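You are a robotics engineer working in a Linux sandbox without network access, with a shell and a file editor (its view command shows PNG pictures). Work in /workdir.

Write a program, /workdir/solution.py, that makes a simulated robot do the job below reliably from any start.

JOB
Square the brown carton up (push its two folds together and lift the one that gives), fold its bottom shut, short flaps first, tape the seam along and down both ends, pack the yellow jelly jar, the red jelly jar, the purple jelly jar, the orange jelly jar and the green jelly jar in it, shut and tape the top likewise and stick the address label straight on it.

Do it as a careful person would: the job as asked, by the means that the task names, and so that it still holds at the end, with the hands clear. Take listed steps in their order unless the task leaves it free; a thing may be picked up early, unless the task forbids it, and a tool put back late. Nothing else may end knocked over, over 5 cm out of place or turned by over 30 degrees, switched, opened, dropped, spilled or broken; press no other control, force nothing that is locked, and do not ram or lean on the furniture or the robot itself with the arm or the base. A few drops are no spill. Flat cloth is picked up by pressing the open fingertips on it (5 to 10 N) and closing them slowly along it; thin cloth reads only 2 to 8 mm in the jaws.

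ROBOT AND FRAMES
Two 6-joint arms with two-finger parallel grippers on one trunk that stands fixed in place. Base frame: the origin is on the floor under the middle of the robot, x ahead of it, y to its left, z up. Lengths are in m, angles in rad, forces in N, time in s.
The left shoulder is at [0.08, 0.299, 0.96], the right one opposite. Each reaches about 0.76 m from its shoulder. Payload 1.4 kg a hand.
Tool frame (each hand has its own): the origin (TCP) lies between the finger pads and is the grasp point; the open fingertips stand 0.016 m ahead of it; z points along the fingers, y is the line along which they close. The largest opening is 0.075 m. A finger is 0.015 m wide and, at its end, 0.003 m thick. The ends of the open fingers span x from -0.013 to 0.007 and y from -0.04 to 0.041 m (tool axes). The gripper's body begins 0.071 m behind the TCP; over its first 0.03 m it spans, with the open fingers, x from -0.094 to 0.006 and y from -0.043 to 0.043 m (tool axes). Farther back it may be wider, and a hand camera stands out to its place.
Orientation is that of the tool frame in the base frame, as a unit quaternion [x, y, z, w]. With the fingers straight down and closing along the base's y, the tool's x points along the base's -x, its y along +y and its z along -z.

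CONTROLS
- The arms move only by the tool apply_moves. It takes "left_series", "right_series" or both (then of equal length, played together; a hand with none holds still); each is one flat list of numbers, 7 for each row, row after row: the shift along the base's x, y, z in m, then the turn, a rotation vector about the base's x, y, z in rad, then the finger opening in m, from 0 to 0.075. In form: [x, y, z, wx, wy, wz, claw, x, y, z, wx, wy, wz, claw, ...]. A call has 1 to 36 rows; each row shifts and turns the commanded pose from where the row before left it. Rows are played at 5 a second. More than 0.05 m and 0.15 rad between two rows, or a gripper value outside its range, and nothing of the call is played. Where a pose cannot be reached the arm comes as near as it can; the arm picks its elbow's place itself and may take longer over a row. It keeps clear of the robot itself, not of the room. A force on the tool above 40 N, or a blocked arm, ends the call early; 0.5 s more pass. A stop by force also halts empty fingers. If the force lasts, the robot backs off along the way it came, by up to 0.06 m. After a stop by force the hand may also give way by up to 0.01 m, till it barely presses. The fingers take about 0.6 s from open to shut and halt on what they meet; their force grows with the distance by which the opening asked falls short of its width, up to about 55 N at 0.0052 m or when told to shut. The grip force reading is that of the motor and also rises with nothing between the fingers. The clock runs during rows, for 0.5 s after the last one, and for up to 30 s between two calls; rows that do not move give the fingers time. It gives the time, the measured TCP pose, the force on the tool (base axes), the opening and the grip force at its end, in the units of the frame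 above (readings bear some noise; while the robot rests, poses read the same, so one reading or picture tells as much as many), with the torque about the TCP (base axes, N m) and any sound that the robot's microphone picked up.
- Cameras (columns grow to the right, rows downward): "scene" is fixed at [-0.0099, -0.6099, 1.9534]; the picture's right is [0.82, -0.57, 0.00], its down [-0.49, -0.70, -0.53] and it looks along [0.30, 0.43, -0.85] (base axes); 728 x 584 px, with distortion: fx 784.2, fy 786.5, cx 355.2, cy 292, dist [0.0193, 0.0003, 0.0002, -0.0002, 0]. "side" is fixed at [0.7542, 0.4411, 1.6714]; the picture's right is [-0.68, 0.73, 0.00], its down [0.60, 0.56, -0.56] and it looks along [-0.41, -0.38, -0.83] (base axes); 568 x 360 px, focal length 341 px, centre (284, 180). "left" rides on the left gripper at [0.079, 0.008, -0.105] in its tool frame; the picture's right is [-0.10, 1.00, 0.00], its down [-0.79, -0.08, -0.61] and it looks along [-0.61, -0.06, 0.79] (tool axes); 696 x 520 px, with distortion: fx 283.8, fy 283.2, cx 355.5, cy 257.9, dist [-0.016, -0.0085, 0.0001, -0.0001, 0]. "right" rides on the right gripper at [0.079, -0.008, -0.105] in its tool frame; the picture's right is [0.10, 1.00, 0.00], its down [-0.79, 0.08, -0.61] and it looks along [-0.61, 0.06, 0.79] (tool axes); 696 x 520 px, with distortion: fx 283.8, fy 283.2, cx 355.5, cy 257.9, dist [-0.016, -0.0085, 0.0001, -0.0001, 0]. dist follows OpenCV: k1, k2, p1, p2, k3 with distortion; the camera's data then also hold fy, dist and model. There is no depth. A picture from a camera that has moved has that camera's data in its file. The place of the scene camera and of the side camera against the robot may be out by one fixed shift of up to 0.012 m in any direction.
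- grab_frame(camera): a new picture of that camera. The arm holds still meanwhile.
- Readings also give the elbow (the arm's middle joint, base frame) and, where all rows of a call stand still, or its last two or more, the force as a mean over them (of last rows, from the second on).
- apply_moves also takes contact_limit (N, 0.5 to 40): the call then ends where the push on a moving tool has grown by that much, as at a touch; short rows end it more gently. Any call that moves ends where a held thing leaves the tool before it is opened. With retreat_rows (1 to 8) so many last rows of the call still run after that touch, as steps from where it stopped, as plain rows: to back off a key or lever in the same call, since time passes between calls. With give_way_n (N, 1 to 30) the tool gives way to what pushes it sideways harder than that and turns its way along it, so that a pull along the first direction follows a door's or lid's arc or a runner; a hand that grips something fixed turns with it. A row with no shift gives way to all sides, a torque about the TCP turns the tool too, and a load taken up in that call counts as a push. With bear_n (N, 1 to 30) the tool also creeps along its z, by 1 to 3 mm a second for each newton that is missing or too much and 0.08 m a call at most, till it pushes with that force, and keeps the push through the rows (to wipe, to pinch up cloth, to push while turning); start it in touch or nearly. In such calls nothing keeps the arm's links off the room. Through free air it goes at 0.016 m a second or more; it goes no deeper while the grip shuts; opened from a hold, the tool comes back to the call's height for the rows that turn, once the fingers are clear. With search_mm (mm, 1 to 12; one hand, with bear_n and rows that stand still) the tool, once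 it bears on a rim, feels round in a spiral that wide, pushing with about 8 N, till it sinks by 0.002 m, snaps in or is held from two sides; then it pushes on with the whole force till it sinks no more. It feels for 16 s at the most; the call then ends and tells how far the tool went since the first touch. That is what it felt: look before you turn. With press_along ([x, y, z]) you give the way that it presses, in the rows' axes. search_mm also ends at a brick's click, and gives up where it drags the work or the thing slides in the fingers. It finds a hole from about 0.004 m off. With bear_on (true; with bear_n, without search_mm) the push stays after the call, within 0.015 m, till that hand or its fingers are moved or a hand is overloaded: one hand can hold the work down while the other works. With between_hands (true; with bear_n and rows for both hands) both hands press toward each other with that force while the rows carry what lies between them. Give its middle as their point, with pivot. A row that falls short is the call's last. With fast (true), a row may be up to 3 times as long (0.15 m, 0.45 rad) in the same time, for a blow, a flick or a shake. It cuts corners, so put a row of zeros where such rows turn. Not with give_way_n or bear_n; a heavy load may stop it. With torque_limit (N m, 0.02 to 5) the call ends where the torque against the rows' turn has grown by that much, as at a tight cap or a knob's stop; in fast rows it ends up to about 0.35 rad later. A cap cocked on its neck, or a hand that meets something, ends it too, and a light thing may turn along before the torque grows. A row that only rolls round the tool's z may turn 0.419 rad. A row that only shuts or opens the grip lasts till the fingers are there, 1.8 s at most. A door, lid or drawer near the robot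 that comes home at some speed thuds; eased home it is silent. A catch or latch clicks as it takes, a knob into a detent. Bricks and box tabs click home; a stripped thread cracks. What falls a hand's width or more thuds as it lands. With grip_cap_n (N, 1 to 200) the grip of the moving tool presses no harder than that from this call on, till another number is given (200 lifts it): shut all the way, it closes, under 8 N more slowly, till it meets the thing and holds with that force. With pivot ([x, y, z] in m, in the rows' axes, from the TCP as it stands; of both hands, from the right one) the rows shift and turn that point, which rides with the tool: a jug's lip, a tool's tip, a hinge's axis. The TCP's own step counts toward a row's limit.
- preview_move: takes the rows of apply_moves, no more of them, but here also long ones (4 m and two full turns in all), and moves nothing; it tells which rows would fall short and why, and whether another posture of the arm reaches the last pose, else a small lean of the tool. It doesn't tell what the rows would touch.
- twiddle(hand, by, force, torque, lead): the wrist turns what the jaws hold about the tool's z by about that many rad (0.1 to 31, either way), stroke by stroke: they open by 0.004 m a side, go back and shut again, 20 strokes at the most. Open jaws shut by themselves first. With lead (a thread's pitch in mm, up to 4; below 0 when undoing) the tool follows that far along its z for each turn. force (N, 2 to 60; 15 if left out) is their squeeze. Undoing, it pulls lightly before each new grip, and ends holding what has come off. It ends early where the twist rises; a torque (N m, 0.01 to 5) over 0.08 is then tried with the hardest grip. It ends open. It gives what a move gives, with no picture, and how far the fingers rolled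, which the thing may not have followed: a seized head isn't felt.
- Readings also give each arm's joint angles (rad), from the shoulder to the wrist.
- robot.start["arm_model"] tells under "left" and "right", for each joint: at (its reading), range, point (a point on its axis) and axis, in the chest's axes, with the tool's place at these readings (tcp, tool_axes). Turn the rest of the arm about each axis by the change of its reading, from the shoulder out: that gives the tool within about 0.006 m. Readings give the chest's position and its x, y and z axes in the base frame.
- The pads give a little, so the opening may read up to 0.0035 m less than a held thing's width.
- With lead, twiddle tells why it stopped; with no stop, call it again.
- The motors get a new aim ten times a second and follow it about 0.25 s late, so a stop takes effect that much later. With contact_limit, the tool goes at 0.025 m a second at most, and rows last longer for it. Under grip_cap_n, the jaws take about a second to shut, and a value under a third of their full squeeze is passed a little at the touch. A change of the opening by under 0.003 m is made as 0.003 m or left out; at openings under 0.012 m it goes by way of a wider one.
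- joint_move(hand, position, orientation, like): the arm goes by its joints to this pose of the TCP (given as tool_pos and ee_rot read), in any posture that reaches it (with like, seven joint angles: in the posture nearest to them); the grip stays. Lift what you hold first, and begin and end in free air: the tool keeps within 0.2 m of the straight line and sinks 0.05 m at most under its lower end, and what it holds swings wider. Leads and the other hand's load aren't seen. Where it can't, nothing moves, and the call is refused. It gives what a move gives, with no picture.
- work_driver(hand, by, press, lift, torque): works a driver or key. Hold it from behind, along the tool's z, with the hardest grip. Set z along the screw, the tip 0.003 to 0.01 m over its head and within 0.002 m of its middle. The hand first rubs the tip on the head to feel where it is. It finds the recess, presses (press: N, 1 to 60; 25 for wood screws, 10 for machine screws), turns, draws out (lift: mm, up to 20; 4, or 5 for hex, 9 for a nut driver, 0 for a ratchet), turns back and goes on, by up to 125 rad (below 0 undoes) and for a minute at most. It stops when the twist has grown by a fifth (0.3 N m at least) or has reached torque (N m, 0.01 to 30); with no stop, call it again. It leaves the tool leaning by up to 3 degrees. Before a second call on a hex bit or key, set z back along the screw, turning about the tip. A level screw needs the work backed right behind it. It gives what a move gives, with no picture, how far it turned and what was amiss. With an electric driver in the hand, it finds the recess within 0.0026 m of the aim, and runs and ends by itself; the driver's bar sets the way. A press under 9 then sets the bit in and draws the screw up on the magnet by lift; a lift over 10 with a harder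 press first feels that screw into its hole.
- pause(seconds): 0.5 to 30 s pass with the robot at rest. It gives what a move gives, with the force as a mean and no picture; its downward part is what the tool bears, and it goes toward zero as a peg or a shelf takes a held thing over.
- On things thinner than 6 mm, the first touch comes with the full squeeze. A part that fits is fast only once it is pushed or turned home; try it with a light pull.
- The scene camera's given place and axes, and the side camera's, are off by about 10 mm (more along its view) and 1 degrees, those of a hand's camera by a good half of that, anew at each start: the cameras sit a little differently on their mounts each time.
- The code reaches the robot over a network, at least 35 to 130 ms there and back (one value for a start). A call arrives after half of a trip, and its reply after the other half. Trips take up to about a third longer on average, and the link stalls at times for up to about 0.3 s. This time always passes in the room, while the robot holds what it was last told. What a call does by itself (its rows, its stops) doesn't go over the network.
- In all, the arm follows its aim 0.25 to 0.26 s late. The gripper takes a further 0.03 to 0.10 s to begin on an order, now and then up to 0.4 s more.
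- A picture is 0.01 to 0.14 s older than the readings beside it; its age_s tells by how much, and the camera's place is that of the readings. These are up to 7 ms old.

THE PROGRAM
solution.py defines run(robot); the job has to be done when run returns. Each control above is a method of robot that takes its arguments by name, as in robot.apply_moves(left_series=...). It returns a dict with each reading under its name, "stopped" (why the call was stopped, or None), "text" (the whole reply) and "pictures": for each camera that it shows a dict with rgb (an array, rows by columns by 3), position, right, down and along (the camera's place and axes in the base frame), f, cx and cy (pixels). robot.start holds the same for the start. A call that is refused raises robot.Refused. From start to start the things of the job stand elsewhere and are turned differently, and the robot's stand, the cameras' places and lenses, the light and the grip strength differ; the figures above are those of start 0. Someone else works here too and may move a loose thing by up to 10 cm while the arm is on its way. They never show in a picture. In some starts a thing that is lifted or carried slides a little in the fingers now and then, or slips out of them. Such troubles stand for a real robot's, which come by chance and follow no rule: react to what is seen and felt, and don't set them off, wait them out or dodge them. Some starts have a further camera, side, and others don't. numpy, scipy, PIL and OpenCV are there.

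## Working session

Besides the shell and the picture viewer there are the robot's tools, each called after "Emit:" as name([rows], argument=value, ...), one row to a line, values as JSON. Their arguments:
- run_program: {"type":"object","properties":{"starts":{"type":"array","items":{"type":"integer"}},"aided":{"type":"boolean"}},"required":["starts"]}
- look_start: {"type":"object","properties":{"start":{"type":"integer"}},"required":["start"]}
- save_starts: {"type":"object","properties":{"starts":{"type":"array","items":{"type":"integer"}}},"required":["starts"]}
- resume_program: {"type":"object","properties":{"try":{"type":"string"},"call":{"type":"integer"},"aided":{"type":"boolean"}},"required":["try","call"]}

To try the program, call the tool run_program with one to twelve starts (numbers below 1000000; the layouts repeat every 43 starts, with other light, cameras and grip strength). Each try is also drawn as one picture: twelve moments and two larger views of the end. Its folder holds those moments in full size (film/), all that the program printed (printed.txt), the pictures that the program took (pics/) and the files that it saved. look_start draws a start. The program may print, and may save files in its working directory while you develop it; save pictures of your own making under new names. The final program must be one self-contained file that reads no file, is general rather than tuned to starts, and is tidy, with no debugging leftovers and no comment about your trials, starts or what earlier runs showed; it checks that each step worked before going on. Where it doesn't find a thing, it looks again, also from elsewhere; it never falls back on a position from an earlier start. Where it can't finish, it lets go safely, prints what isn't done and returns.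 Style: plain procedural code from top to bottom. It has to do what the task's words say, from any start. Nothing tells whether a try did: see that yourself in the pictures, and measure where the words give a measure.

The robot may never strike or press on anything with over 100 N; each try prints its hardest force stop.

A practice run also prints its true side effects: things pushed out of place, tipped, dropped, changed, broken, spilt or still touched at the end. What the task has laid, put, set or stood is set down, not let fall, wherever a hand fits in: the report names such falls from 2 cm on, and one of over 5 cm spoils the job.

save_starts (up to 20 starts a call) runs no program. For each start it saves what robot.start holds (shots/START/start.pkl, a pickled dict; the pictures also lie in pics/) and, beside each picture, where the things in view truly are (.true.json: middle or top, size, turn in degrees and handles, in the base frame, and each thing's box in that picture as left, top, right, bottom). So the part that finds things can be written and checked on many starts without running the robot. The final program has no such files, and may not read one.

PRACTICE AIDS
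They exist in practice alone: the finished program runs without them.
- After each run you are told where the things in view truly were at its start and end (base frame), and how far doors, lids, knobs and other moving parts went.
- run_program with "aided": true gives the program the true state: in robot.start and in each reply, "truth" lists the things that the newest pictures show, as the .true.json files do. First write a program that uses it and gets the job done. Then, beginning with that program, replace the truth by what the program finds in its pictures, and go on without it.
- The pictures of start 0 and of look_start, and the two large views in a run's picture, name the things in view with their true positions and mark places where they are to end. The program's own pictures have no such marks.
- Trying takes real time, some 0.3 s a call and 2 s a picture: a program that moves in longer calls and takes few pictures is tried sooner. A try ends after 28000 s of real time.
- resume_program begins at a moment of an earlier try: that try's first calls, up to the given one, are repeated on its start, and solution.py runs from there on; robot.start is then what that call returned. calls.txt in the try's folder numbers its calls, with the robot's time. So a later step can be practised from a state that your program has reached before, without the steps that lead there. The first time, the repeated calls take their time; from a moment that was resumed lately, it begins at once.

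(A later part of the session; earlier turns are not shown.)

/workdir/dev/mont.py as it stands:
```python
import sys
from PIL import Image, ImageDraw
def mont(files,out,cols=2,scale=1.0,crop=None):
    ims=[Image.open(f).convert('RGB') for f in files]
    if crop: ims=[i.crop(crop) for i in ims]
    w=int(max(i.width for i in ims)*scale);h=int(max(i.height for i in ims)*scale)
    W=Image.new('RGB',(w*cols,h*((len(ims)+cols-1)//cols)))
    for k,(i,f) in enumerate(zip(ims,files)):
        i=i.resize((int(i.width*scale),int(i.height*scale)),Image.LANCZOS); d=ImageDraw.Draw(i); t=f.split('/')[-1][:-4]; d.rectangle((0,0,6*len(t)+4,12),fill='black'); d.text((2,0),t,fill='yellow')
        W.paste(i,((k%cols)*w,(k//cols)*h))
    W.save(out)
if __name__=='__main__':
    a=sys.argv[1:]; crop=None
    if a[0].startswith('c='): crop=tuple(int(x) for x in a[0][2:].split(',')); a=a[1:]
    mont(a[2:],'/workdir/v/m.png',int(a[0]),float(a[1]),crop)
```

```bash
cd /workdir; cat src/c_room.py src/d_carton.py; cat dev/lib.py
```

```text
# ---------------------------------------------------------------- keeping clear
# The arms are balls (x, y, z, radius); everything else is boxes (middle, axes, half sizes).

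def balls(*rows):
    return np.array(rows, float).reshape(-1, 4)


UPPER_BALLS = balls(*[(0, 0, z, 0.045) for z in (0.09, 0.15, 0.21, 0.264)])
FORE_BALLS = balls(*[(x, 0, 0.06, 0.036) for x in (0.03, 0.08, 0.13, 0.18)])
WRIST_BALLS = balls((0, 0.015, 0, 0.04), (0, -0.015, 0, 0.04), (0.03, 0, 0.06, 0.03), (WRIST, 0, 0.07, 0.04))
PALM_BALLS = balls(*[(x, y, -0.058, 0.02) for x in (-0.01, -0.044, -0.078) for y in (-0.028, 0.028)],
                   *[(-0.044, 0, z, 0.036) for z in (-0.09, -0.125, -0.16, -0.185)],
                   (0.015, 0, -0.112, 0.012), (0.045, 0, -0.112, 0.012), (0.085, 0.01, -0.112, 0.024), (0.085, -0.01, -0.112, 0.024))
FINGER_BALLS = balls((0, 0.002, 0.011, 0.006), *[(x, 0.006, -0.004, 0.008) for x in (0.001, -0.014, -0.029)],
                     *[(x, 0.01, -0.022, 0.012) for x in (-0.003, -0.027, -0.05)],
                     *[(x, 0.015, -0.039, 0.016) for x in (-0.007, -0.04, -0.074)])
ROBOT_BOXES = [(vec(0, 0, 0.76), np.eye(3), vec(0.15, 0.41, 0.1)), (vec(-0.02, 0, 1.1), np.eye(3), vec(0.1, 0.12, 0.3))]


def placed(group, p, R):
    return np.column_stack([group[:, :3] @ R.T + p, group[:, 3]])


def arm_balls(hand, q, claw):
    finger = FINGER_BALLS + (0, claw / 2, 0, 0)
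    tool = np.vstack([PALM_BALLS, finger, finger * (1, -1, 1, 1), S.held[hand]])
    return np.vstack([placed(g, *frame) for g, frame in zip((UPPER_BALLS, FORE_BALLS, WRIST_BALLS, tool), links(hand, q))])


def pose_balls(hand, waypoint):
    return arm_balls(hand, inverse(hand, *waypoint[:2])[0], waypoint[2])


def gaps(group, boxes, others=balls()):
    """For each ball, its distance from the nearest box or other ball."""
    gap = np.full(group.shape[:-1], 1.0)
    for middle, axes, half in boxes:
        out = abs((group[..., :3] - middle) @ axes) - half
        gap = np.minimum(gap, np.linalg.norm(np.maximum(out, 0), axis=-1) + np.minimum(out.max(-1), 0))
    if len(others):
        apart = cdist(group[..., :3].reshape(-1, 3), others[:, :3]) - others[:, 3]
        gap = np.minimum(gap, apart.min(1).reshape(gap.shape))
    return gap - group[..., 3]


def slab(top, beyond=-1.0):
    return vec(beyond + 1, 0, top - 0.5), np.eye(3), vec(1, 2, 0.5)


def other_arm(hand):
    return pose_balls(OTHER[hand], S.aim[OTHER[hand]])


def route(hand, goal):
    """Joint angles of a short way to the goal on which every part of the arm keeps or gains room."""
    claw = max(goal[2], S.aim[hand][2])
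    ends = np.array([inverse(hand, *w[:2])[0] for w in (S.aim[hand], goal)])
    groups = [([slab(S.table + CLUTTER, 0.26), slab(S.table + 0.3, BACK)], balls()), (ROBOT_BOXES, balls()),
              (carton_boxes(), balls()), ([], other_arm(hand))]
    at_ends = np.array([arm_balls(hand, q, claw) for q in ends])
    room_at_ends = [gaps(at_ends, *g) for g in groups]
    column = balls(*[(*ARM_BASE[hand][:2], z, 0.07) for z in (0.9, 0.97, 1.04)])

    def cost(vias):
        corners = np.vstack([ends[0], vias, ends[1]])
        steps = abs(np.diff(corners, axis=0)).max(1)
        way = np.vstack([np.linspace(a, b, 2 + int(d / 0.09))[1:] for a, b, d in zip(corners, corners[1:], steps)])
        swept = np.array([arm_balls(hand, q, claw) for q in way])
        away = np.linalg.norm(swept[:, None, :, :3] - at_ends[:, :, :3], axis=3)
        lack = max(0, -gaps(swept[:, 12:], [], column).min())
        for group, room in zip(groups, room_at_ends):
            need = np.minimum(0.03, (room - 0.006 + 0.15 * away).min(1))
            lack += max(0, (need - gaps(swept, *group)).max())
        return lack, steps.sum()

    low, high = JOINT_LOW + 0.15 + S.errors[hand][:6], JOINT_HIGH - 0.15 + S.errors[hand][:6]
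    best = np.linspace(*ends, 4)[1:3]
    lack, length = cost(best)
    chance = np.random.default_rng(0)
    for attempt in range(600):
        if lack < 0.001 and (attempt == 0 or attempt > 40):
            break
        change = chance.normal(0, chance.choice([0.04, 0.12, 0.35]), (2, 6)) * chance.integers(0, 2, (2, 6))
        trial = np.clip(best + (change[0] if attempt % 3 == 0 else change), low, high)
        result = cost(trial)
        if 100 * result[0] + result[1] < 100 * lack + length:
            best, (lack, length) = trial, result
    if lack > 0.012:
        raise Trouble(f"no free way for the {hand} arm")
    return np.vstack([ends[0], best, ends[1]])


def travel(hand, goal, speed=0.25):
    """Takes the hand through free air to a pose."""
    corners = route(hand, goal)
    way = np.vstack([np.linspace(a, b, 2 + int(abs(b - a).max() / 0.12))[1:] for a, b in zip(corners, corners[1:])])
    S.trim[hand] = np.zeros(6)
    return move(hand, *[(*forward(hand, q), goal[2], NO_PUSH) for q in way], speed=speed)


# ---------------------------------------------------------------- the carton's shape
# Its frame: u along the seam, w across it, z out of the opening that is worked on, origin in that opening's middle.

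HALF_LENGTH, HALF_WIDTH, WALL, FLAP, CARD = 0.11, 0.075, 0.101, 0.076, 0.0035
CLUTTER, BACK = 0.075, 0.7


def carton_plates(box):
    """Walls and flaps as middle and two half edges each; flaps stand at 0 and lie shut at 90 degrees."""
    across = vec(np.cos(rad(box.skew)), np.sin(rad(box.skew)), 0)
    plates = []
    for k, (to, along) in enumerate([(-HALF_LENGTH * EX, HALF_WIDTH * across), (HALF_LENGTH * EX, HALF_WIDTH * across),
                                     (-HALF_WIDTH * across, HALF_LENGTH * EX), (HALF_WIDTH * across, HALF_LENGTH * EX)]):
        out = unit(np.cross(along, EZ))
        out *= np.sign(out @ to)
        plates.append((to + out * CARD - EZ * WALL / 2, along + CARD * unit(along), EZ * WALL / 2))
        for up, angle, hinge in ((EZ, box.flaps[k], 0), (-EZ, box.under, WALL)):
            a, sunk = rad(angle), CARD * (k < 2)
            lies, face = up * np.cos(a) - out * np.sin(a), out * np.cos(a) + up * np.sin(a)
            plates.append((to - EZ * hinge - up * sunk + face * CARD + lies * (FLAP - 0.001) / 2,
                           along - 0.003 * unit(along), lies * (FLAP - 0.001) / 2))
    return np.array(plates) @ box.axes.T + np.array([box.middle, 0 * EZ, 0 * EZ])


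def carton_boxes():
    boxes = []
    for middle, a, b in carton_plates(S.box):
        axes = np.column_stack([unit(a), unit(b), unit(np.cross(a, b))])
        boxes.append((middle, axes, vec(np.linalg.norm(a), np.linalg.norm(b), 0.002)))
    return boxes
# dev harness: production parts + logging, resume, cached calibration
import glob,os,json,pickle,sys,hashlib,time
for _f in sorted(glob.glob('/workdir/src/*.py')): exec(compile(open(_f).read(),_f,'exec'))
from PIL import Image
np.set_printoptions(precision=3,suppress=True,linewidth=200)
L,R_=LEFT,RIGHT
class D: n=0; hist={}; tag=''; quiet=False
def log(*a):
    with open('log.txt','a') as f: print(*a,file=f)
def truth(name): return [t for t in S.reply.get('truth',[]) if t['name']==name]
def tsum():
    o=[]
    for t in S.reply.get('truth',[]):
        n=t['name']
        if n=='brown carton': o.append(f"C{t['centre']} y{t['yaw']:.0f} t{t['tilt']}".replace(', ',' '))
        elif 'now' in t: o.append(''.join(w[0] for w in n.split()[2:4])+f":{t['now']:.0f}")
    return ' '.join(sorted(o))
def snap():
    D.hist[D.n]=pickle.dumps({k:v for k,v in vars(S).items() if k not in('robot','reply','views')})
    with open('hist.pkl','ab') as f: pickle.dump((D.n,D.hist[D.n]),f)
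_call,_play,_look,_anchor=call,play,look,anchor
def call(name,**a):
    snap(); r=_call(name,**a); D.n+=1
    if name=='grab_frame':
        p=r['pictures'][a['camera']]; os.makedirs('my',exist_ok=True); Image.fromarray(p['rgb']).save(f"my/{D.n:03d}_{a['camera']}.png")
    return r
def show(hs,tag=''):
    r=S.reply; out=f"#{D.n} [{r['time_s']:.0f}] {tag} "
    for h in hs:
        p,R=where(h); c,Rc=S.aim[h][:2]
        out+=f"{h[0].upper()}{p} e{((p-c)*1000).round().astype(int)} r{np.degrees(np.linalg.norm(rotvec(R@Rc.T))):.0f} F{np.round(force(h)).astype(int)} o{opening(h)*1000:.0f} g{r[h+'_gripper_force']:.0f} "
    if r['stopped']: out+=' STOP '+str(r['stopped'])[:80]
    for k in r:
        if 'reach' in k or 'sound' in k or 'hear' in k: out+=f' {k[:24]}:{str(r[k])[:90]}'
    log(' '.join(out.split()).replace('[ ','['),tsum())
def play(rows,**kw):
    for h,v in rows.items():
        m=min(v,key=lambda w:reserve(h,*w[:2]))
        if reserve(h,*m[:2])<0: log('  !reserve',h,round(reserve(h,*m[:2]),2),motor_angles(h,*m[:2])[0].round(2))
        if reserve(h,*m[:2])<-0.08: raise Trouble('reach')
    r=_play(rows,**kw)
    pickle.dump((D.n,S.command,{k:v for k,v in S.reply.items() if k!='pictures'}),open('replies.pkl','ab'))
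    if not D.quiet or r or any('reach' in k for k in S.reply): show(rows,sys._getframe(2).f_code.co_name[:6] if sys._getframe(2).f_code.co_name not in('move','run') else '')
    return r
def look(hand,picture=None):
    v=_look(hand,picture)
    if picture is None: pickle.dump({k:x for k,x in v.items() if k!='rgb'},open(f"my/{D.n:03d}_{hand}.pkl",'wb'))
    return v
def grab(c):
    if c in HANDS: return look(c)
    p=call('grab_frame',camera=c)['pictures'][c]; pickle.dump({k:x for k,x in p.items() if k!='rgb'},open(f"my/{D.n:03d}_{c}.pkl",'wb')); return p
def init(robot,src=None,n=None,fresh=False):
    begin(robot); D.n=0; D.hist={}
    if src:
        src=glob.glob(f'/workdir/runs/{src}*')[0]; f=open(src+'/hist.pkl','rb')
        try:
            while 1: k,v=pickle.load(f); D.hist[k]=v
        except EOFError: pass
        with open('hist.pkl','wb') as g:
            for k in D.hist:
                if k<n: pickle.dump((k,D.hist[k]),g)
        vars(S).update(pickle.loads(D.hist[n])); S.aim={h:(*a[:3],np.r_[a[3],0,0,0][:6]) for h,a in S.aim.items()}; D.n=n; S.views=pickle.load(open(S.cache,'rb'))[3]; return
    key=hashlib.md5(repr([robot.start['left_tool_pos'],robot.start['right_tool_pos'],robot.start['pictures']['left']['f']]).encode()).hexdigest()[:8]
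    os.makedirs('/workdir/cache',exist_ok=True); S.cache=f'/workdir/cache/{key}.pkl'; log(os.getcwd(),key)
    if os.path.exists(S.cache) and not fresh:
        S.errors,S.doubt,S.points,S.views=pickle.load(open(S.cache,'rb')); S.aim={h:(*where(h),WIDE,NO_PUSH) for h in HANDS}
    else:
        D.quiet=True; S.views=calibrate(); D.quiet=False; pickle.dump((S.errors,S.doubt,S.points,S.views),open(S.cache,'wb'))
        for h in HANDS: log(h,np.degrees(S.errors[h][:6]).round(2),(S.errors[h][6:9]*1000).round(1),np.degrees(S.errors[h][9:]).round(2),len(S.points))
def tip(p,R,off=(0,0,0.016)): return np.array(p)-R@np.array(off)
T=0.7345
def main(f):
    def run(robot):
        try: f(robot)
        except BaseException:
            import traceback; log(traceback.format_exc()[-900:])
        finally: snap()
    return run
def gun_axes(d,n,phi):
    c,s=np.cos(rad(phi)),np.sin(rad(phi)); h=d*c+n*s; u=n*c-d*s
    return np.column_stack([-h,u,np.cross(n,d)])
def azv(az): return vec(np.cos(rad(az)),np.sin(rad(az)),0)
def gpose(p,G,push=np.zeros(3)):
    P,R=p+G@S.grip[0],G@S.grip[1]
    w=np.r_[push,np.cross(p-(P+R@TIP),push)]
    return P,R,0.0,w
def gwhere():
    P,R=where(R_); G=R@S.grip[1].T; return P-G@S.grip[0],G
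def tgun():
    t=truth('red tape gun'); return t and (t[0]['centre'],t[0]['yaw'],t[0]['tilt'],t[0].get('handles'))
def camto(h,c,target,up=-15,claw=0.075,do=True):
    v=S.views[0 if h==L else 1]; m,A=v['mount']; c=np.array(c)
    z=unit(np.array(target)-c); best=None
    for a in range(0,360,10):
        x=unit(np.cross(z,[np.cos(rad(a)),np.sin(rad(a)),0.01])); 
        for x in (x,np.cross(z,x)):
            C=np.column_stack([x,np.cross(z,x),z])@rot_x(rad(up)); R=C@A.T; p=c-R@m
            s=min(reserve(h,p,R),0.2)-abs(rotvec(R@S.aim[h][1].T)).sum()*0.02
            if (p+R@TIP)[2]>0.78 and (best is None or s>best[0]): best=(s,p,R)
    if do: go(h,best[1],best[2],claw)
    return best
def glog(tag=''):
    p,G=gwhere(); log('  gun',tag,p,'ga',G[:,0].round(2),'F',force(R_).round(1),'M',S.reply['right_torque'],tgun())
def cf(u,w,z): return S.c+S.A@vec(u,w,z)
def cR(heading,tilt,roll=0,lean=0): return S.A@rot_z(rad(90+heading))@rot_x(rad(lean))@pointing(0,tilt,roll)
def tp(h,u,w,z,R,claw=None,push=None): return pose(h,cf(u,w,z)-R@TIP,R,claw,push)
def flap(h,which,b,r,along,R,f=4.0,claw=None,off=0.006):
    "which: 'l','r' (short), 'f','b' (long); b angle; r from hinge; along = coordinate along the hinge"
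    n={'l':-EX,'r':EX,'f':-EY,'b':EY}[which]; half=0.11 if which in 'lr' else 0.075; z0=-0.004 if which in 'lr' else 0
    a=rad(b); out=n*np.cos(a)+EZ*np.sin(a); d=EZ*np.cos(a)-n*np.sin(a)
    p=n*half+EZ*z0+d*r+out*off+(EY if which in 'lr' else EX)*along
    return tp(h,*p,R,claw,-S.A@out*f)
def inf(h): p,R=where(h); return (S.A.T@(p+R@TIP-S.c))
def retruth():
    t=truth('brown carton')[0]; A=rot_z(rad(t['yaw'])); c=vec(*t['centre'])+A@vec(0,0.0768,0); log('  frame',S.A.T@(c-S.c)*[1,1,0],t['yaw']); S.c=vec(c[0],c[1],S.c[2]); S.A=A
def flap(h,which,b,r,along,R,f=3.0,claw=None,off=0.006,fr=0.0,shift=(0,0,0)):
    n={'l':-EX,'r':EX,'f':-EY,'b':EY}[which]; half=0.11 if which in 'lr' else 0.075; z0=-0.004 if which in 'lr' else 0
    a=rad(b); out=n*np.cos(a)+EZ*np.sin(a); d=EZ*np.cos(a)-n*np.sin(a)
    p=n*half+EZ*z0+d*r+out*off+(EY if which in 'lr' else EX)*along+vec(*shift)
    return tp(h,*p,R,claw,-S.A@(out*f+d*fr))
def t2m(p): return rot_z(rad(2.1))@vec(*p)+vec(0.0095,-0.002,-0.0055)
def retruth():
    t=truth('brown carton')[0]; A=rot_z(rad(t['yaw']+2.1)); c=t2m(t['centre'])+A@vec(0.003,0.0768,0); log('  frame',S.A.T@(c-S.c)*[1,1,0],t['yaw']); S.c=vec(c[0],c[1],S.c[2]); S.A=A
def tp(h,u,w,z,R,claw=None,push=NO_PUSH): return pose(h,cf(u,w,z)-R@TIP,R,claw,push)
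def cv(*a): return S.A@vec(*a)
def both(): log('   L',inf(L),'R',inf(R_))
def fold(h,which,angles,r,along,R,f,brace=None,fr=2.0,fmax=12,shift=(0,0,0)):
    n={'l':-EX,'r':EX,'f':-EY,'b':EY}[which]
    for b in angles:
        off=0.006+max(0,0.007*(1-b/40)); out=S.A@(n*np.cos(rad(b))+EZ*np.sin(rad(b)))
        w=flap(h,which,b,r,along,R,f=f,fr=fr*np.cos(rad(b)),off=off,shift=shift); paths={h:[w]}
        if brace: paths.update(brace(w))
        move_both(paths,speed=0.04); lag=(where(h)[0]-w[0])@out; f=np.clip(f+200*lag,1,fmax); log('    lag',round(lag*1000),'f',round(f,1))
    return f
def about(w,point,spin,push=NO_PUSH,claw=None):
    Q=turn(spin); return point+Q@(w[0]-point),Q@w[1],w[2] if claw is None else claw,np.r_[push,0,0,0][:6]
def firm(*hands,gain=0.7,lim=0.2):
    for h in hands:
        miss=inverse(h,*S.aim[h][:2])[0]-inverse(h,*where(h))[0]; S.trim[h]=np.clip(S.trim[h]+gain*miss,-lim*vec(.2,.2,.2,1,1,1),lim*vec(.2,.2,.2,1,1,1))
def straddle(h,u,wn,z,o,R,push=NO_PUSH):
    "pose with the near (-w) fingertip's inner edge at (u,wn,z)"
    y=R[:,1]*np.sign(R[:,1]@S.A[:,1])
    return pose(h,cf(u,wn,z)+y*o/2-R@TIP,R,o,np.r_[push,0,0,0][:6])
def arc(b,r=0.06,off=0.004):
    a=rad(b); return -0.075+r*np.sin(a)-off*np.cos(a), r*np.cos(a)+off*np.sin(a)
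def miss(h): p,R=where(h); return S.aim[h][0]+S.aim[h][1]@TIP-p-R@TIP
def follow(goals,within=0.004,tries=3,speed=0.04,gain=0.7):
    move_both({h:[w] for h,w in goals.items()},speed=speed)
    for _ in range(tries):
        off=[h for h in goals if np.linalg.norm(miss(h))>within]
        if not off: break
        firm(*off,gain=gain,lim=0.25); move_both({h:[S.aim[h]] for h in off})
def roof(U,o=0.075,steps=((0.042,7,12),(0.035,5,14),(0.025,4,15),(0.015,3,16),(0.005,3,16),(0.004,3,15))):
    for z,t,f in steps:
        zm=inf(L)[2]; o=min(o,2*(0.075-np.sqrt(max(0.05**2-(zm-0.004)**2,0))))
        move(L,tp(L,U,0,z,cR(0,t,-90),o,cv(0,0,-f)),speed=0.04)
def getgun(tilt=25):
    R=pointing(7,tilt,0); p=vec(0.4449,-0.3149,T+0.033)
    move(R_,*swing(R_,pose(R_,p-R[:,2]*0.1,R,0.05,NO_PUSH)))
    go(R_,p,speed=0.1); settle(R_); go(R_,claw=0.0); move(R_,pose(R_),pose(R_))
    P,R=where(R_); G=rot_z(rad(7)); c=vec(0.6532,-0.3208,T+0.03); S.grip=(G.T@(P-c),G.T@R)
    S.load[R_]=(3.7,S.grip[1].T@(vec(-0.115,0.04,0)-S.grip[0])); S.trim[R_]=np.zeros(6)
    shift(R_,vec(0,0,0.1),speed=0.1)
def gcf(tag=''):
    p,G=gwhere(); log('  roller',tag,S.A.T@(p-S.c),'ga',(S.A.T@G[:,0]).round(2),'gn',(S.A.T@G[:,2]).round(2),'F',(S.A.T@force(R_)).round(1))
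def gmove(pts,speed=0.04):
    "pts: (u,z,phi_top,push(u,z))"
    u=S.A[:,0]
    return move(R_,*[gpose(cf(p[0],0,p[1]),gun_axes(-u,EZ,p[2]),cv(p[3][0],0,p[3][1]) if len(p)>3 else np.zeros(3)) for p in pts],speed=speed)
def gres(u,z,phi): return round(reserve(R_,*gpose(cf(u,0,z),gun_axes(-S.A[:,0],EZ,phi))[:2]),2)
def gst(n,d,tag=''):
    p,G=gwhere(); q=S.A.T@(p-S.c); h=-G[:,0]
    log(D.n,tag,q,'phi',round(np.degrees(np.arctan2(h@n,h@d))),'skew',round(np.degrees(G[:,2]@n),1),'F',(S.A.T@force(R_)).round(0),S.reply.get('heard',''))
    return 'heard' in S.reply
def offw():
    c=truth('brown carton'); g=truth('red tape gun')
    if not(c and g): return None
    A=rot_z(rad(c[0]['yaw'])); m=vec(*c[0]['centre'])+A@vec(0,0.0768,0)
    return [round(float((vec(*p)-m)@A[:,1]),3) for p in (g[0]['centre'],g[0]['handles'][0])],c[0]['yaw'],g[0]['yaw'],g[0]['tilt']
def hpose(h,p,G,push=np.zeros(3),claw=0.0):
    g=S.grips[h]; P,R=p+G@g[0],G@g[1]
    return P,R,claw,np.r_[push,np.cross(p-(P+R@TIP),push)]
def hwhere(h):
    P,R=where(h); g=S.grips[h]; G=R@g[1].T; return P-G@g[0],G
def hload(h,share=1.0): g=S.grips[h]; S.load[h]=(3.7*share,g[1].T@(vec(-0.115,0.04,0)-g[0]))
def hst(h,tag=''):
    p,G=hwhere(h); q=S.A.T@(p-S.c); x=S.A.T@-G[:,0]; z=S.A.T@G[:,2]
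    log(D.n,tag,(q*1000).round().astype(int),'phi',round(np.degrees(np.arctan2(x[2],x[0]))),'gz',z[[0,2]].round(2),'F',(S.A.T@force(h)).round().astype(int),offw(),S.reply.get('heard',''))
    return S.reply.get('heard','')
def getgun2():
    G=rot_z(rad(7)); c=vec(0.6532,-0.3208,T+0.03); S.grips={R_:(vec(-0.197,0.024,0.003),pointing(0,30,0))}
    p,R=hpose(R_,c,G)[:2]
    move(R_,*swing(R_,pose(R_,p-R[:,2]*0.1,R,0.05,NO_PUSH)))
    go(R_,p,speed=0.1); settle(R_); go(R_,claw=0.0); move(R_,pose(R_),pose(R_))
    P,R=where(R_); S.grips[R_]=(G.T@(P-c),G.T@R); hload(R_); S.trim[R_]=np.zeros(6)
    shift(R_,vec(0,0,0.1),speed=0.1)
def rollers(h,pts,bias,d,holder=None,speed=0.04,gain=0.6,tag=''):
    "pts: (u,z,phi,fu,fz) carton frame; bias mutable"
    ws=[hpose(h,cf(x,0,z)+bias,gun_axes(d,EZ,phi),cv(fu,0,fz)) for x,z,phi,fu,fz in pts]
    paths={h:ws}
    if holder: paths[holder]=[pose(holder,push=cv(-0.8*q[3],0,-15)) for q in pts]
    move_both(paths,speed=speed); x,z,phi,fu,fz=pts[-1]
    e=cf(x,0,z)-hwhere(h)[0]; n=cv(fu,0,fz)
    if n.any(): n=unit(n); e-=n*(e@n)
    bias+=gain*e; bias[:]=np.clip(bias,-0.03,0.03)
    return hst(h,tag)
_retruth=retruth
def retruth():
    if truth('brown carton'): _retruth()
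def rollers(h,pts,y,d,holder=None,speed=0.04,tag=''):
    "pts: (u,z,phi,fu,fz) carton frame"
    paths={h:[hpose(h,cf(x,y,z),gun_axes(d,EZ,phi),cv(fu,0,fz)) for x,z,phi,fu,fz in pts]}
    if holder: paths[holder]=[pose(holder,push=cv(-0.8*q[3],0,-16)) for q in pts]
    move_both(paths,speed=speed); return hst(h,tag)
def droop(h,a): g=S.grips[h]; S.grips[h]=(g[0],rot_y(-rad(a))@g[1])
LGRIP=(vec(-0.24,0.024,0.005),tool_axes(vec(np.sin(rad(10)),0,np.cos(rad(10))),EX)); RGRIP=(vec(-0.197,0.024,0.003),pointing(0,30,0))
HG=rot_z(rad(8))@rot_y(rad(5))@rot_x(rad(90)); HP=vec(0.39,-0.03,1.07)-HG@vec(-0.22,0.024,0)
def handover(a,b):
    S.grips[b]=LGRIP if b==L else RGRIP
    w=hpose(b,HP,HG,claw=0.06); back=pose(b,w[0]-w[1][:,2]*0.07,w[1],0.06,NO_PUSH)
    move_both({a:swing(a,hpose(a,HP,HG))}); move(b,*swing(b,back)); settle(a); p,G=hwhere(a)
    move(b,hpose(b,p,G,claw=0.06),speed=0.08); settle(b); grab(b)
    go(b,claw=0.0); move(b,pose(b),pose(b))
    p,G=hwhere(a); P,R=where(b); g=(G.T@(P-p),G.T@R); log('grip',g[0],np.degrees(rotvec(g[1]@S.grips[b][1].T)),opening(b))
    S.grips[b]=(g[0]*[1,0,1]+vec(0,0.024,0),rot_y(rotvec(g[1]@S.grips[b][1].T)[1])@S.grips[b][1])
    hload(b); S.load[a]=NO_LOAD
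    move_both({a:[pose(a,claw=0.06)]*3,b:[pose(b)]*3}); shift(a,-S.aim[a][1][:,2]*0.08,speed=0.1); S.trim={h:np.zeros(6) for h in HANDS}
def strip(h,end,stop,phi=118):
    o=L if h==R_ else R_; d=-end*S.A[:,0]
    def r(*p,y=0,**k): return rollers(h,[(end*x,z,ph,-end*fu,-fz) for x,z,ph,fu,fz in p],y,d,o,**k)
    for y in (0,0.008,-0.008,0.016,-0.016):
        r((0.135,-0.04,phi,0,0),y=y,tag='off'); settle(h)
        if r((0.125,-0.04,phi,0,0),(0.124,-0.038,phi,6,0),y=y,tag='press') or r((0.124,-0.028,phi,6,0),y=y,tag='up'): break
    else: raise Trouble('no start')
    r((0.124,-0.012,phi,6,0),y=y,tag='up')
    for z in (-0.004,0.002,0.008):
        r((0.124,z,phi,5,0),y=y,tag='up')
        if (hwhere(h)[0]-S.c)[2]>-0.012: break
    r((0.124,0.008,phi,1,0),(0.122,0.026,phi+4,0,0),y=y,tag='over'); settle(h,within=0.003)
    r((0.108,0.024,phi+4,0,0),(0.108,0.0145,phi+4,0,1),(0.106,0.0145,phi+4,0,5),y=y,tag='top')
    for x in np.arange(0.08,stop-0.001,-0.03): r((x,0.0145,phi+4,0,5),y=y,tag='top')
    for ph in (130,136,142):
        if r((stop,0.0145,ph,0,4),y=y,tag='tilt')=='snap': break
    r((stop,0.04,132,0,0),y=y,tag='lift'); r((stop+0.03,0.09,135,0,0),y=y,tag="back"); r((stop+0.04,0.15,150,0,0),y=y,tag="back")
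def putgun():
    G=rot_z(rad(7)); c=vec(0.6532,-0.3208,T+0.03)
    move(R_,*swing(R_,hpose(R_,c+EZ*0.12,G)),hpose(R_,c+EZ*0.02,G)); settle(R_); move(R_,hpose(R_,c+EZ*0.002,G),speed=0.04)
    S.load[R_]=NO_LOAD; move(R_,pose(R_),pose(R_)); move(R_,*[pose(R_,claw=0.05)]*3); shift(R_,-S.aim[R_][1][:,2]*0.1,speed=0.1); S.trim[R_]=np.zeros(6)
def sqgrip(h,th,beta,rho):
    n=EX*(-1 if h==L else 1); t=vec(0,np.sin(rad(th)),-np.cos(rad(th))); z=t*np.cos(rad(beta))-n*np.sin(rad(beta))
    return tool_axes(z,-n)@rot_z(rad(rho))
def squeeze(c,A,grips,f=0,gap=0,claws={}):
    "c axle centre, A carton axes; grips: tool axes in the carton frame"
    out={}
    for h,Rg in grips.items():
        n=A[:,0]*(-1 if h==L else 1); R=A@Rg; out[h]=pose(h,c+n*(0.1135+0.003+gap)-R@TIP,R,claws.get(h,0.0),-f*n)
    return out
def paths(*steps): return {h:[s[h] for s in steps] for h in steps[0]}
```

```bash
cd /workdir; cat dev/dry.py; cat solution.py; cat last.sh z.sh
```

```text
"dry run of solution.py on a kinematic stand-in: catches reach problems and typos"
import sys,os,pickle,glob,shutil,re
os.makedirs('/tmp/dry',exist_ok=True); os.chdir('/tmp/dry'); [os.remove(f) for f in glob.glob('*.*')]
sys.path.insert(0,'/workdir/dev'); import lib; from lib import *
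class Fake:
    class Refused(Exception): pass
    def __init__(s):
        s.start=pickle.load(open(f'/workdir/shots/{os.environ.get("START",17)}/start.pkl','rb')); s.r=dict(s.start); s.t=0; s.pics=s.start['pictures']; s.r.pop('pictures'); s.r['truth']=[]; s.r['stopped']=None; s.r['heard']='rip'
    def sync(s):
        for h in HANDS:
            p,R=S.command[h]; q=inverse(h,p,R)[0]
            if S.aim[h][3].any() or S.load[h][0]: q=q-torques(h,q,S.aim[h][3])/STIFFNESS
            k=SIDE[h]; p,R=forward(h,q)
            s.r[h+'_joint angles']=[-k*q[0],q[1],0,q[2],q[3],k*q[4]+np.pi/2,-k*q[5]]; s.r[h+'_tool_pos']=p.tolist(); s.r[h+'_ee_rot']=Rotation.from_matrix(R).as_quat().tolist(); s.r[h+'_opening']=S.aim[h][2]; S.joints[h]=q
        S.reply=s.r
    def apply_moves(s,**k): s.r['time_s']+=0.5+max(len(v) for n,v in k.items() if 'series' in n)/35; return s.r
    def joint_move(s,**k): return s.r
    def pause(s,**k): return s.r
    def grab_frame(s,camera): return {**s.r,'pictures':{camera:s.pics[camera]}}
F=Fake(); _p=lib._play
def _play(rows,**k): r=_p(rows,**k); F.sync(); return r
lib._play=_play; _i=lib.init
def init(*a,**k): _i(*a,**k); F.sync()
lib.init=init
g={}; exec(open(sys.argv[1] if len(sys.argv)>1 else '/workdir/solution.py').read(),g); g['run'](F)
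t=open('log.txt').read() if os.path.exists('log.txt') else ''
if os.environ.get('V'): print(t)
else:
    bad=[l for l in t.split('\n') if '!' in l]; print('\n'.join(bad[:8])); 
    if 'Error' in t or 'Trouble' in t: print(t[-900:])
    print('dry: calls',D.n,'time',round(F.r['time_s']))
import sys; sys.path.insert(0,'/workdir/dev')
from lib import *
@main
def run(robot):
    init(robot,'097',207); D.quiet=False; S.table=T
    A=rot_z(rad(-81+2.1+90)); c=t2m((0.425,-0.008,0.895))
    S.box=SimpleNamespace(middle=c+A@vec(-0.0505,0,-0.0768),axes=np.column_stack([-A[:,1],EZ,-A[:,0]]),skew=90,flaps=[0]*4,under=90)
    G=pointing(30,90,90); a0=22; R=A@rot_y(rad(a0))@G; p=c+A@vec(-0.108,-0.015,0)
    travel(R_,pose(R_,p-R[:,2]*0.045,R,0.06)); settle(R_); go(R_,p,speed=0.08); grab(R_)
    move(R_,pose(R_,p+vec(0,0,0.005),claw=0.0),pose(R_,p+vec(0,0,0.015),claw=0.0),speed=0.03)
    B=rot_z(rad(-36)); goal=vec(0.44,0.03,T)+B@vec(0.077,-0.015,0.159)
    path=[pose(R_,vec(x,-0.04,T+z),rot_z(rad(yaw))@rot_y(rad(a))@G) for a,x,z,yaw in ((30,0.36,0.23,5),(45,0.40,0.25,-8),(70,0.44,0.24,-22))]
    move(R_,*path,pose(R_,goal+EZ*0.04,B@rot_y(rad(90))@G),speed=0.1); grab('side')
    go(R_,goal+EZ*0.015); settle(R_); go(R_,goal-EZ*0.002,speed=0.03); move(R_,*[pose(R_,claw=0.03)]*3); shift(R_,-S.aim[R_][1][:,2]*0.05,speed=0.08)
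    grab('side'); grab('scene'); grab(L)
#!/bin/bash
# usage: last.sh cols scale [crop] : prints the log of the newest run, montage of its pictures
R=$(ls -d /workdir/runs/* | sort -V | tail -1); echo $R; cat $R/log.txt | cut -c1-${W:-260} | tail -${N:-60}; rm -f /workdir/v/m.png
[ -n "$1" ] && python3 /workdir/dev/mont.py $3 $1 $2 $R/my/*.png
#!/bin/bash
# z.sh scale file:l,t,r,b ...   (files in newest run's my/, or run/file)
R=$(ls -d /workdir/runs/* | sort -V | tail -1); python3 - $R "$@" <<'P'
import sys,glob
from PIL import Image,ImageDraw
R=sys.argv[1]; sc=float(sys.argv[2]); ims=[]
for a in sys.argv[3:]:
    f,_,b=a.partition(':')
    fs=sorted(glob.glob('/workdir/runs/'+f.split('/')[0]+'*/my/'+f.split('/')[1]+'*.png') if '/' in f else glob.glob(R+'/my/'+f+'*.png'))
    for f in fs:
        im=Image.open(f)
        if b: im=im.crop(tuple(map(int,b.split(','))))
        im=im.resize((int(im.width*sc),int(im.height*sc)),Image.LANCZOS); ImageDraw.Draw(im).text((2,2),f.split('/')[-1],fill='yellow'); ims.append(im)
x=y=h=0; pos=[]
for im in ims:
    if x and x+im.width>1500: x=0; y+=h; h=0
    pos.append((x,y)); x+=im.width; h=max(h,im.height)
o=Image.new('RGB',(max(p[0]+i.width for p,i in zip(pos,ims)),y+h))
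for p,im in zip(pos,ims): o.paste(im,p)
o.save('/workdir/v/m.png')
P
```

```bash
cd /workdir; ls runs/098*/my; cat shots/17/pics/000_scene.true.json 2>/dev/null | head -150 | tr -d ' \n' | cut -c1-3000; ls shots/17 shots/17/pics; ./z.sh 1.0 '098/22[6-8]'
```

```text
214_right.pkl
214_right.png
217_side.pkl
217_side.png
226_side.pkl
226_side.png
227_scene.pkl
227_scene.png
228_left.pkl
228_left.png
{"time_s":0.0,"things":[{"name":"browncarton","centre":[0.445,0.085,0.742],"size":[0.22,0.101,0.004],"yaw":-90.0,"tilt":0,"foot_top_z":[0.74,0.743]},{"name":"jellyjar","centre":[0.331,0.439,0.772],"size":[0.05,0.05,0.065],"yaw":65.0,"tilt":0,"foot_top_z":[0.74,0.805],"box":[262,172,283,200]},{"name":"browncartoninside","top":[0.4,0.085,0.818],"size":[0.208,0.138],"yaw":-90.0},{"name":"jellyjar","centre":[0.409,0.342,0.772],"size":[0.05,0.05,0.065],"yaw":-115.0,"tilt":0,"foot_top_z":[0.74,0.805],"box":[300,186,319,214]},{"name":"jellyjar","centre":[0.426,0.441,0.772],"size":[0.05,0.05,0.065],"yaw":-154.0,"tilt":0,"foot_top_z":[0.74,0.805],"box":[296,163,314,190]},{"name":"jellyjar","centre":[0.51,-0.43,0.772],"size":[0.05,0.05,0.065],"yaw":-110.0,"tilt":0,"foot_top_z":[0.74,0.805],"box":[470,428,503,466]},{"name":"jellyjar","centre":[0.369,-0.496,0.772],"size":[0.05,0.05,0.065],"yaw":27.0,"tilt":0,"foot_top_z":[0.74,0.805],"box":[418,492,451,532]},{"name":"addresslabel","centre":[0.54,0.305,0.815],"size":[0.076,0.114,0.0],"yaw":-90.0,"tilt":0,"foot_top_z":[0.814,0.816],"box":[334,172,384,200]},{"name":"redtapegun","centre":[0.489,-0.303,0.769],"size":[0.307,0.125,0.058],"yaw":5.0,"tilt":0,"foot_top_z":[0.74,0.798],"handles":[[0.397,-0.328,0.769]],"box":[444,367,527,416]},{"name":"parceltwine","centre":[0.61,-0.49,0.778],"size":[0.068,0.068,0.075],"yaw":-90.0,"tilt":0,"foot_top_z":[0.74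,0.815],"box":[527,432,579,483]},{"name":"browncartonrightbottomflap","centre":[0.36,-0.1,0.744],"handles":[[0.33,-0.076,0.744]],"moves":"turns","axis":[0.0,1.0,-0.03],"pivot":[0.398,-0.1,0.744],"now":-0.0,"shut_open":[90.0,0.0]},{"name":"gifttagbox","centre":[0.57,0.535,0.755],"size":[0.06,0.09,0.03],"yaw":-82.0,"tilt":0,"foot_top_z":[0.74,0.77],"box":[323,140,358,167]},{"name":"browncartonrightwall","centre":[0.445,-0.1,0.744],"moves":"turns","axis":[-1.0,0.0,0.0],"pivot":[0.445,-0.025,0.743],"now":2.0,"shut_open":[90.0,0.0]},{"name":"browncartonbackbottomflap","centre":[0.356,-0.065,0.751],"handles":[[0.326,-0.101,0.751]],"moves":"turns","axis":[0.0,-1.0,0.0],"pivot":[0.394,-0.065,0.751],"now":0.0,"shut_open":[90.0,0.0],"box":[312,286,349,303]},{"name":"browncartonbackwall","centre":[0.445,-0.065,0.751],"moves":"turns","axis":[-1.0,0.0,0.0],"pivot":[0.445,-0.175,0.749],"now":178.0,"shut_open":[90.0,0.0],"box":[341,274,400,314]},{"name":"labelfeeder","centre":[0.566,0.305,0.777],"size":[0.12,0.118,0.075],"yaw":-90.0,"tilt":0,"foot_top_z":[0.74,0.815],"box":[341,166,396,222]}]}
shots/17:
pics
start.pkl

shots/17/pics:
000_left.json
000_left.png
000_left.true.json
000_right.json
000_right.png
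000_right.true.json
000_scene.json
000_scene.png
000_scene.true.json
000_side.json
000_side.png
000_side.true.json
```

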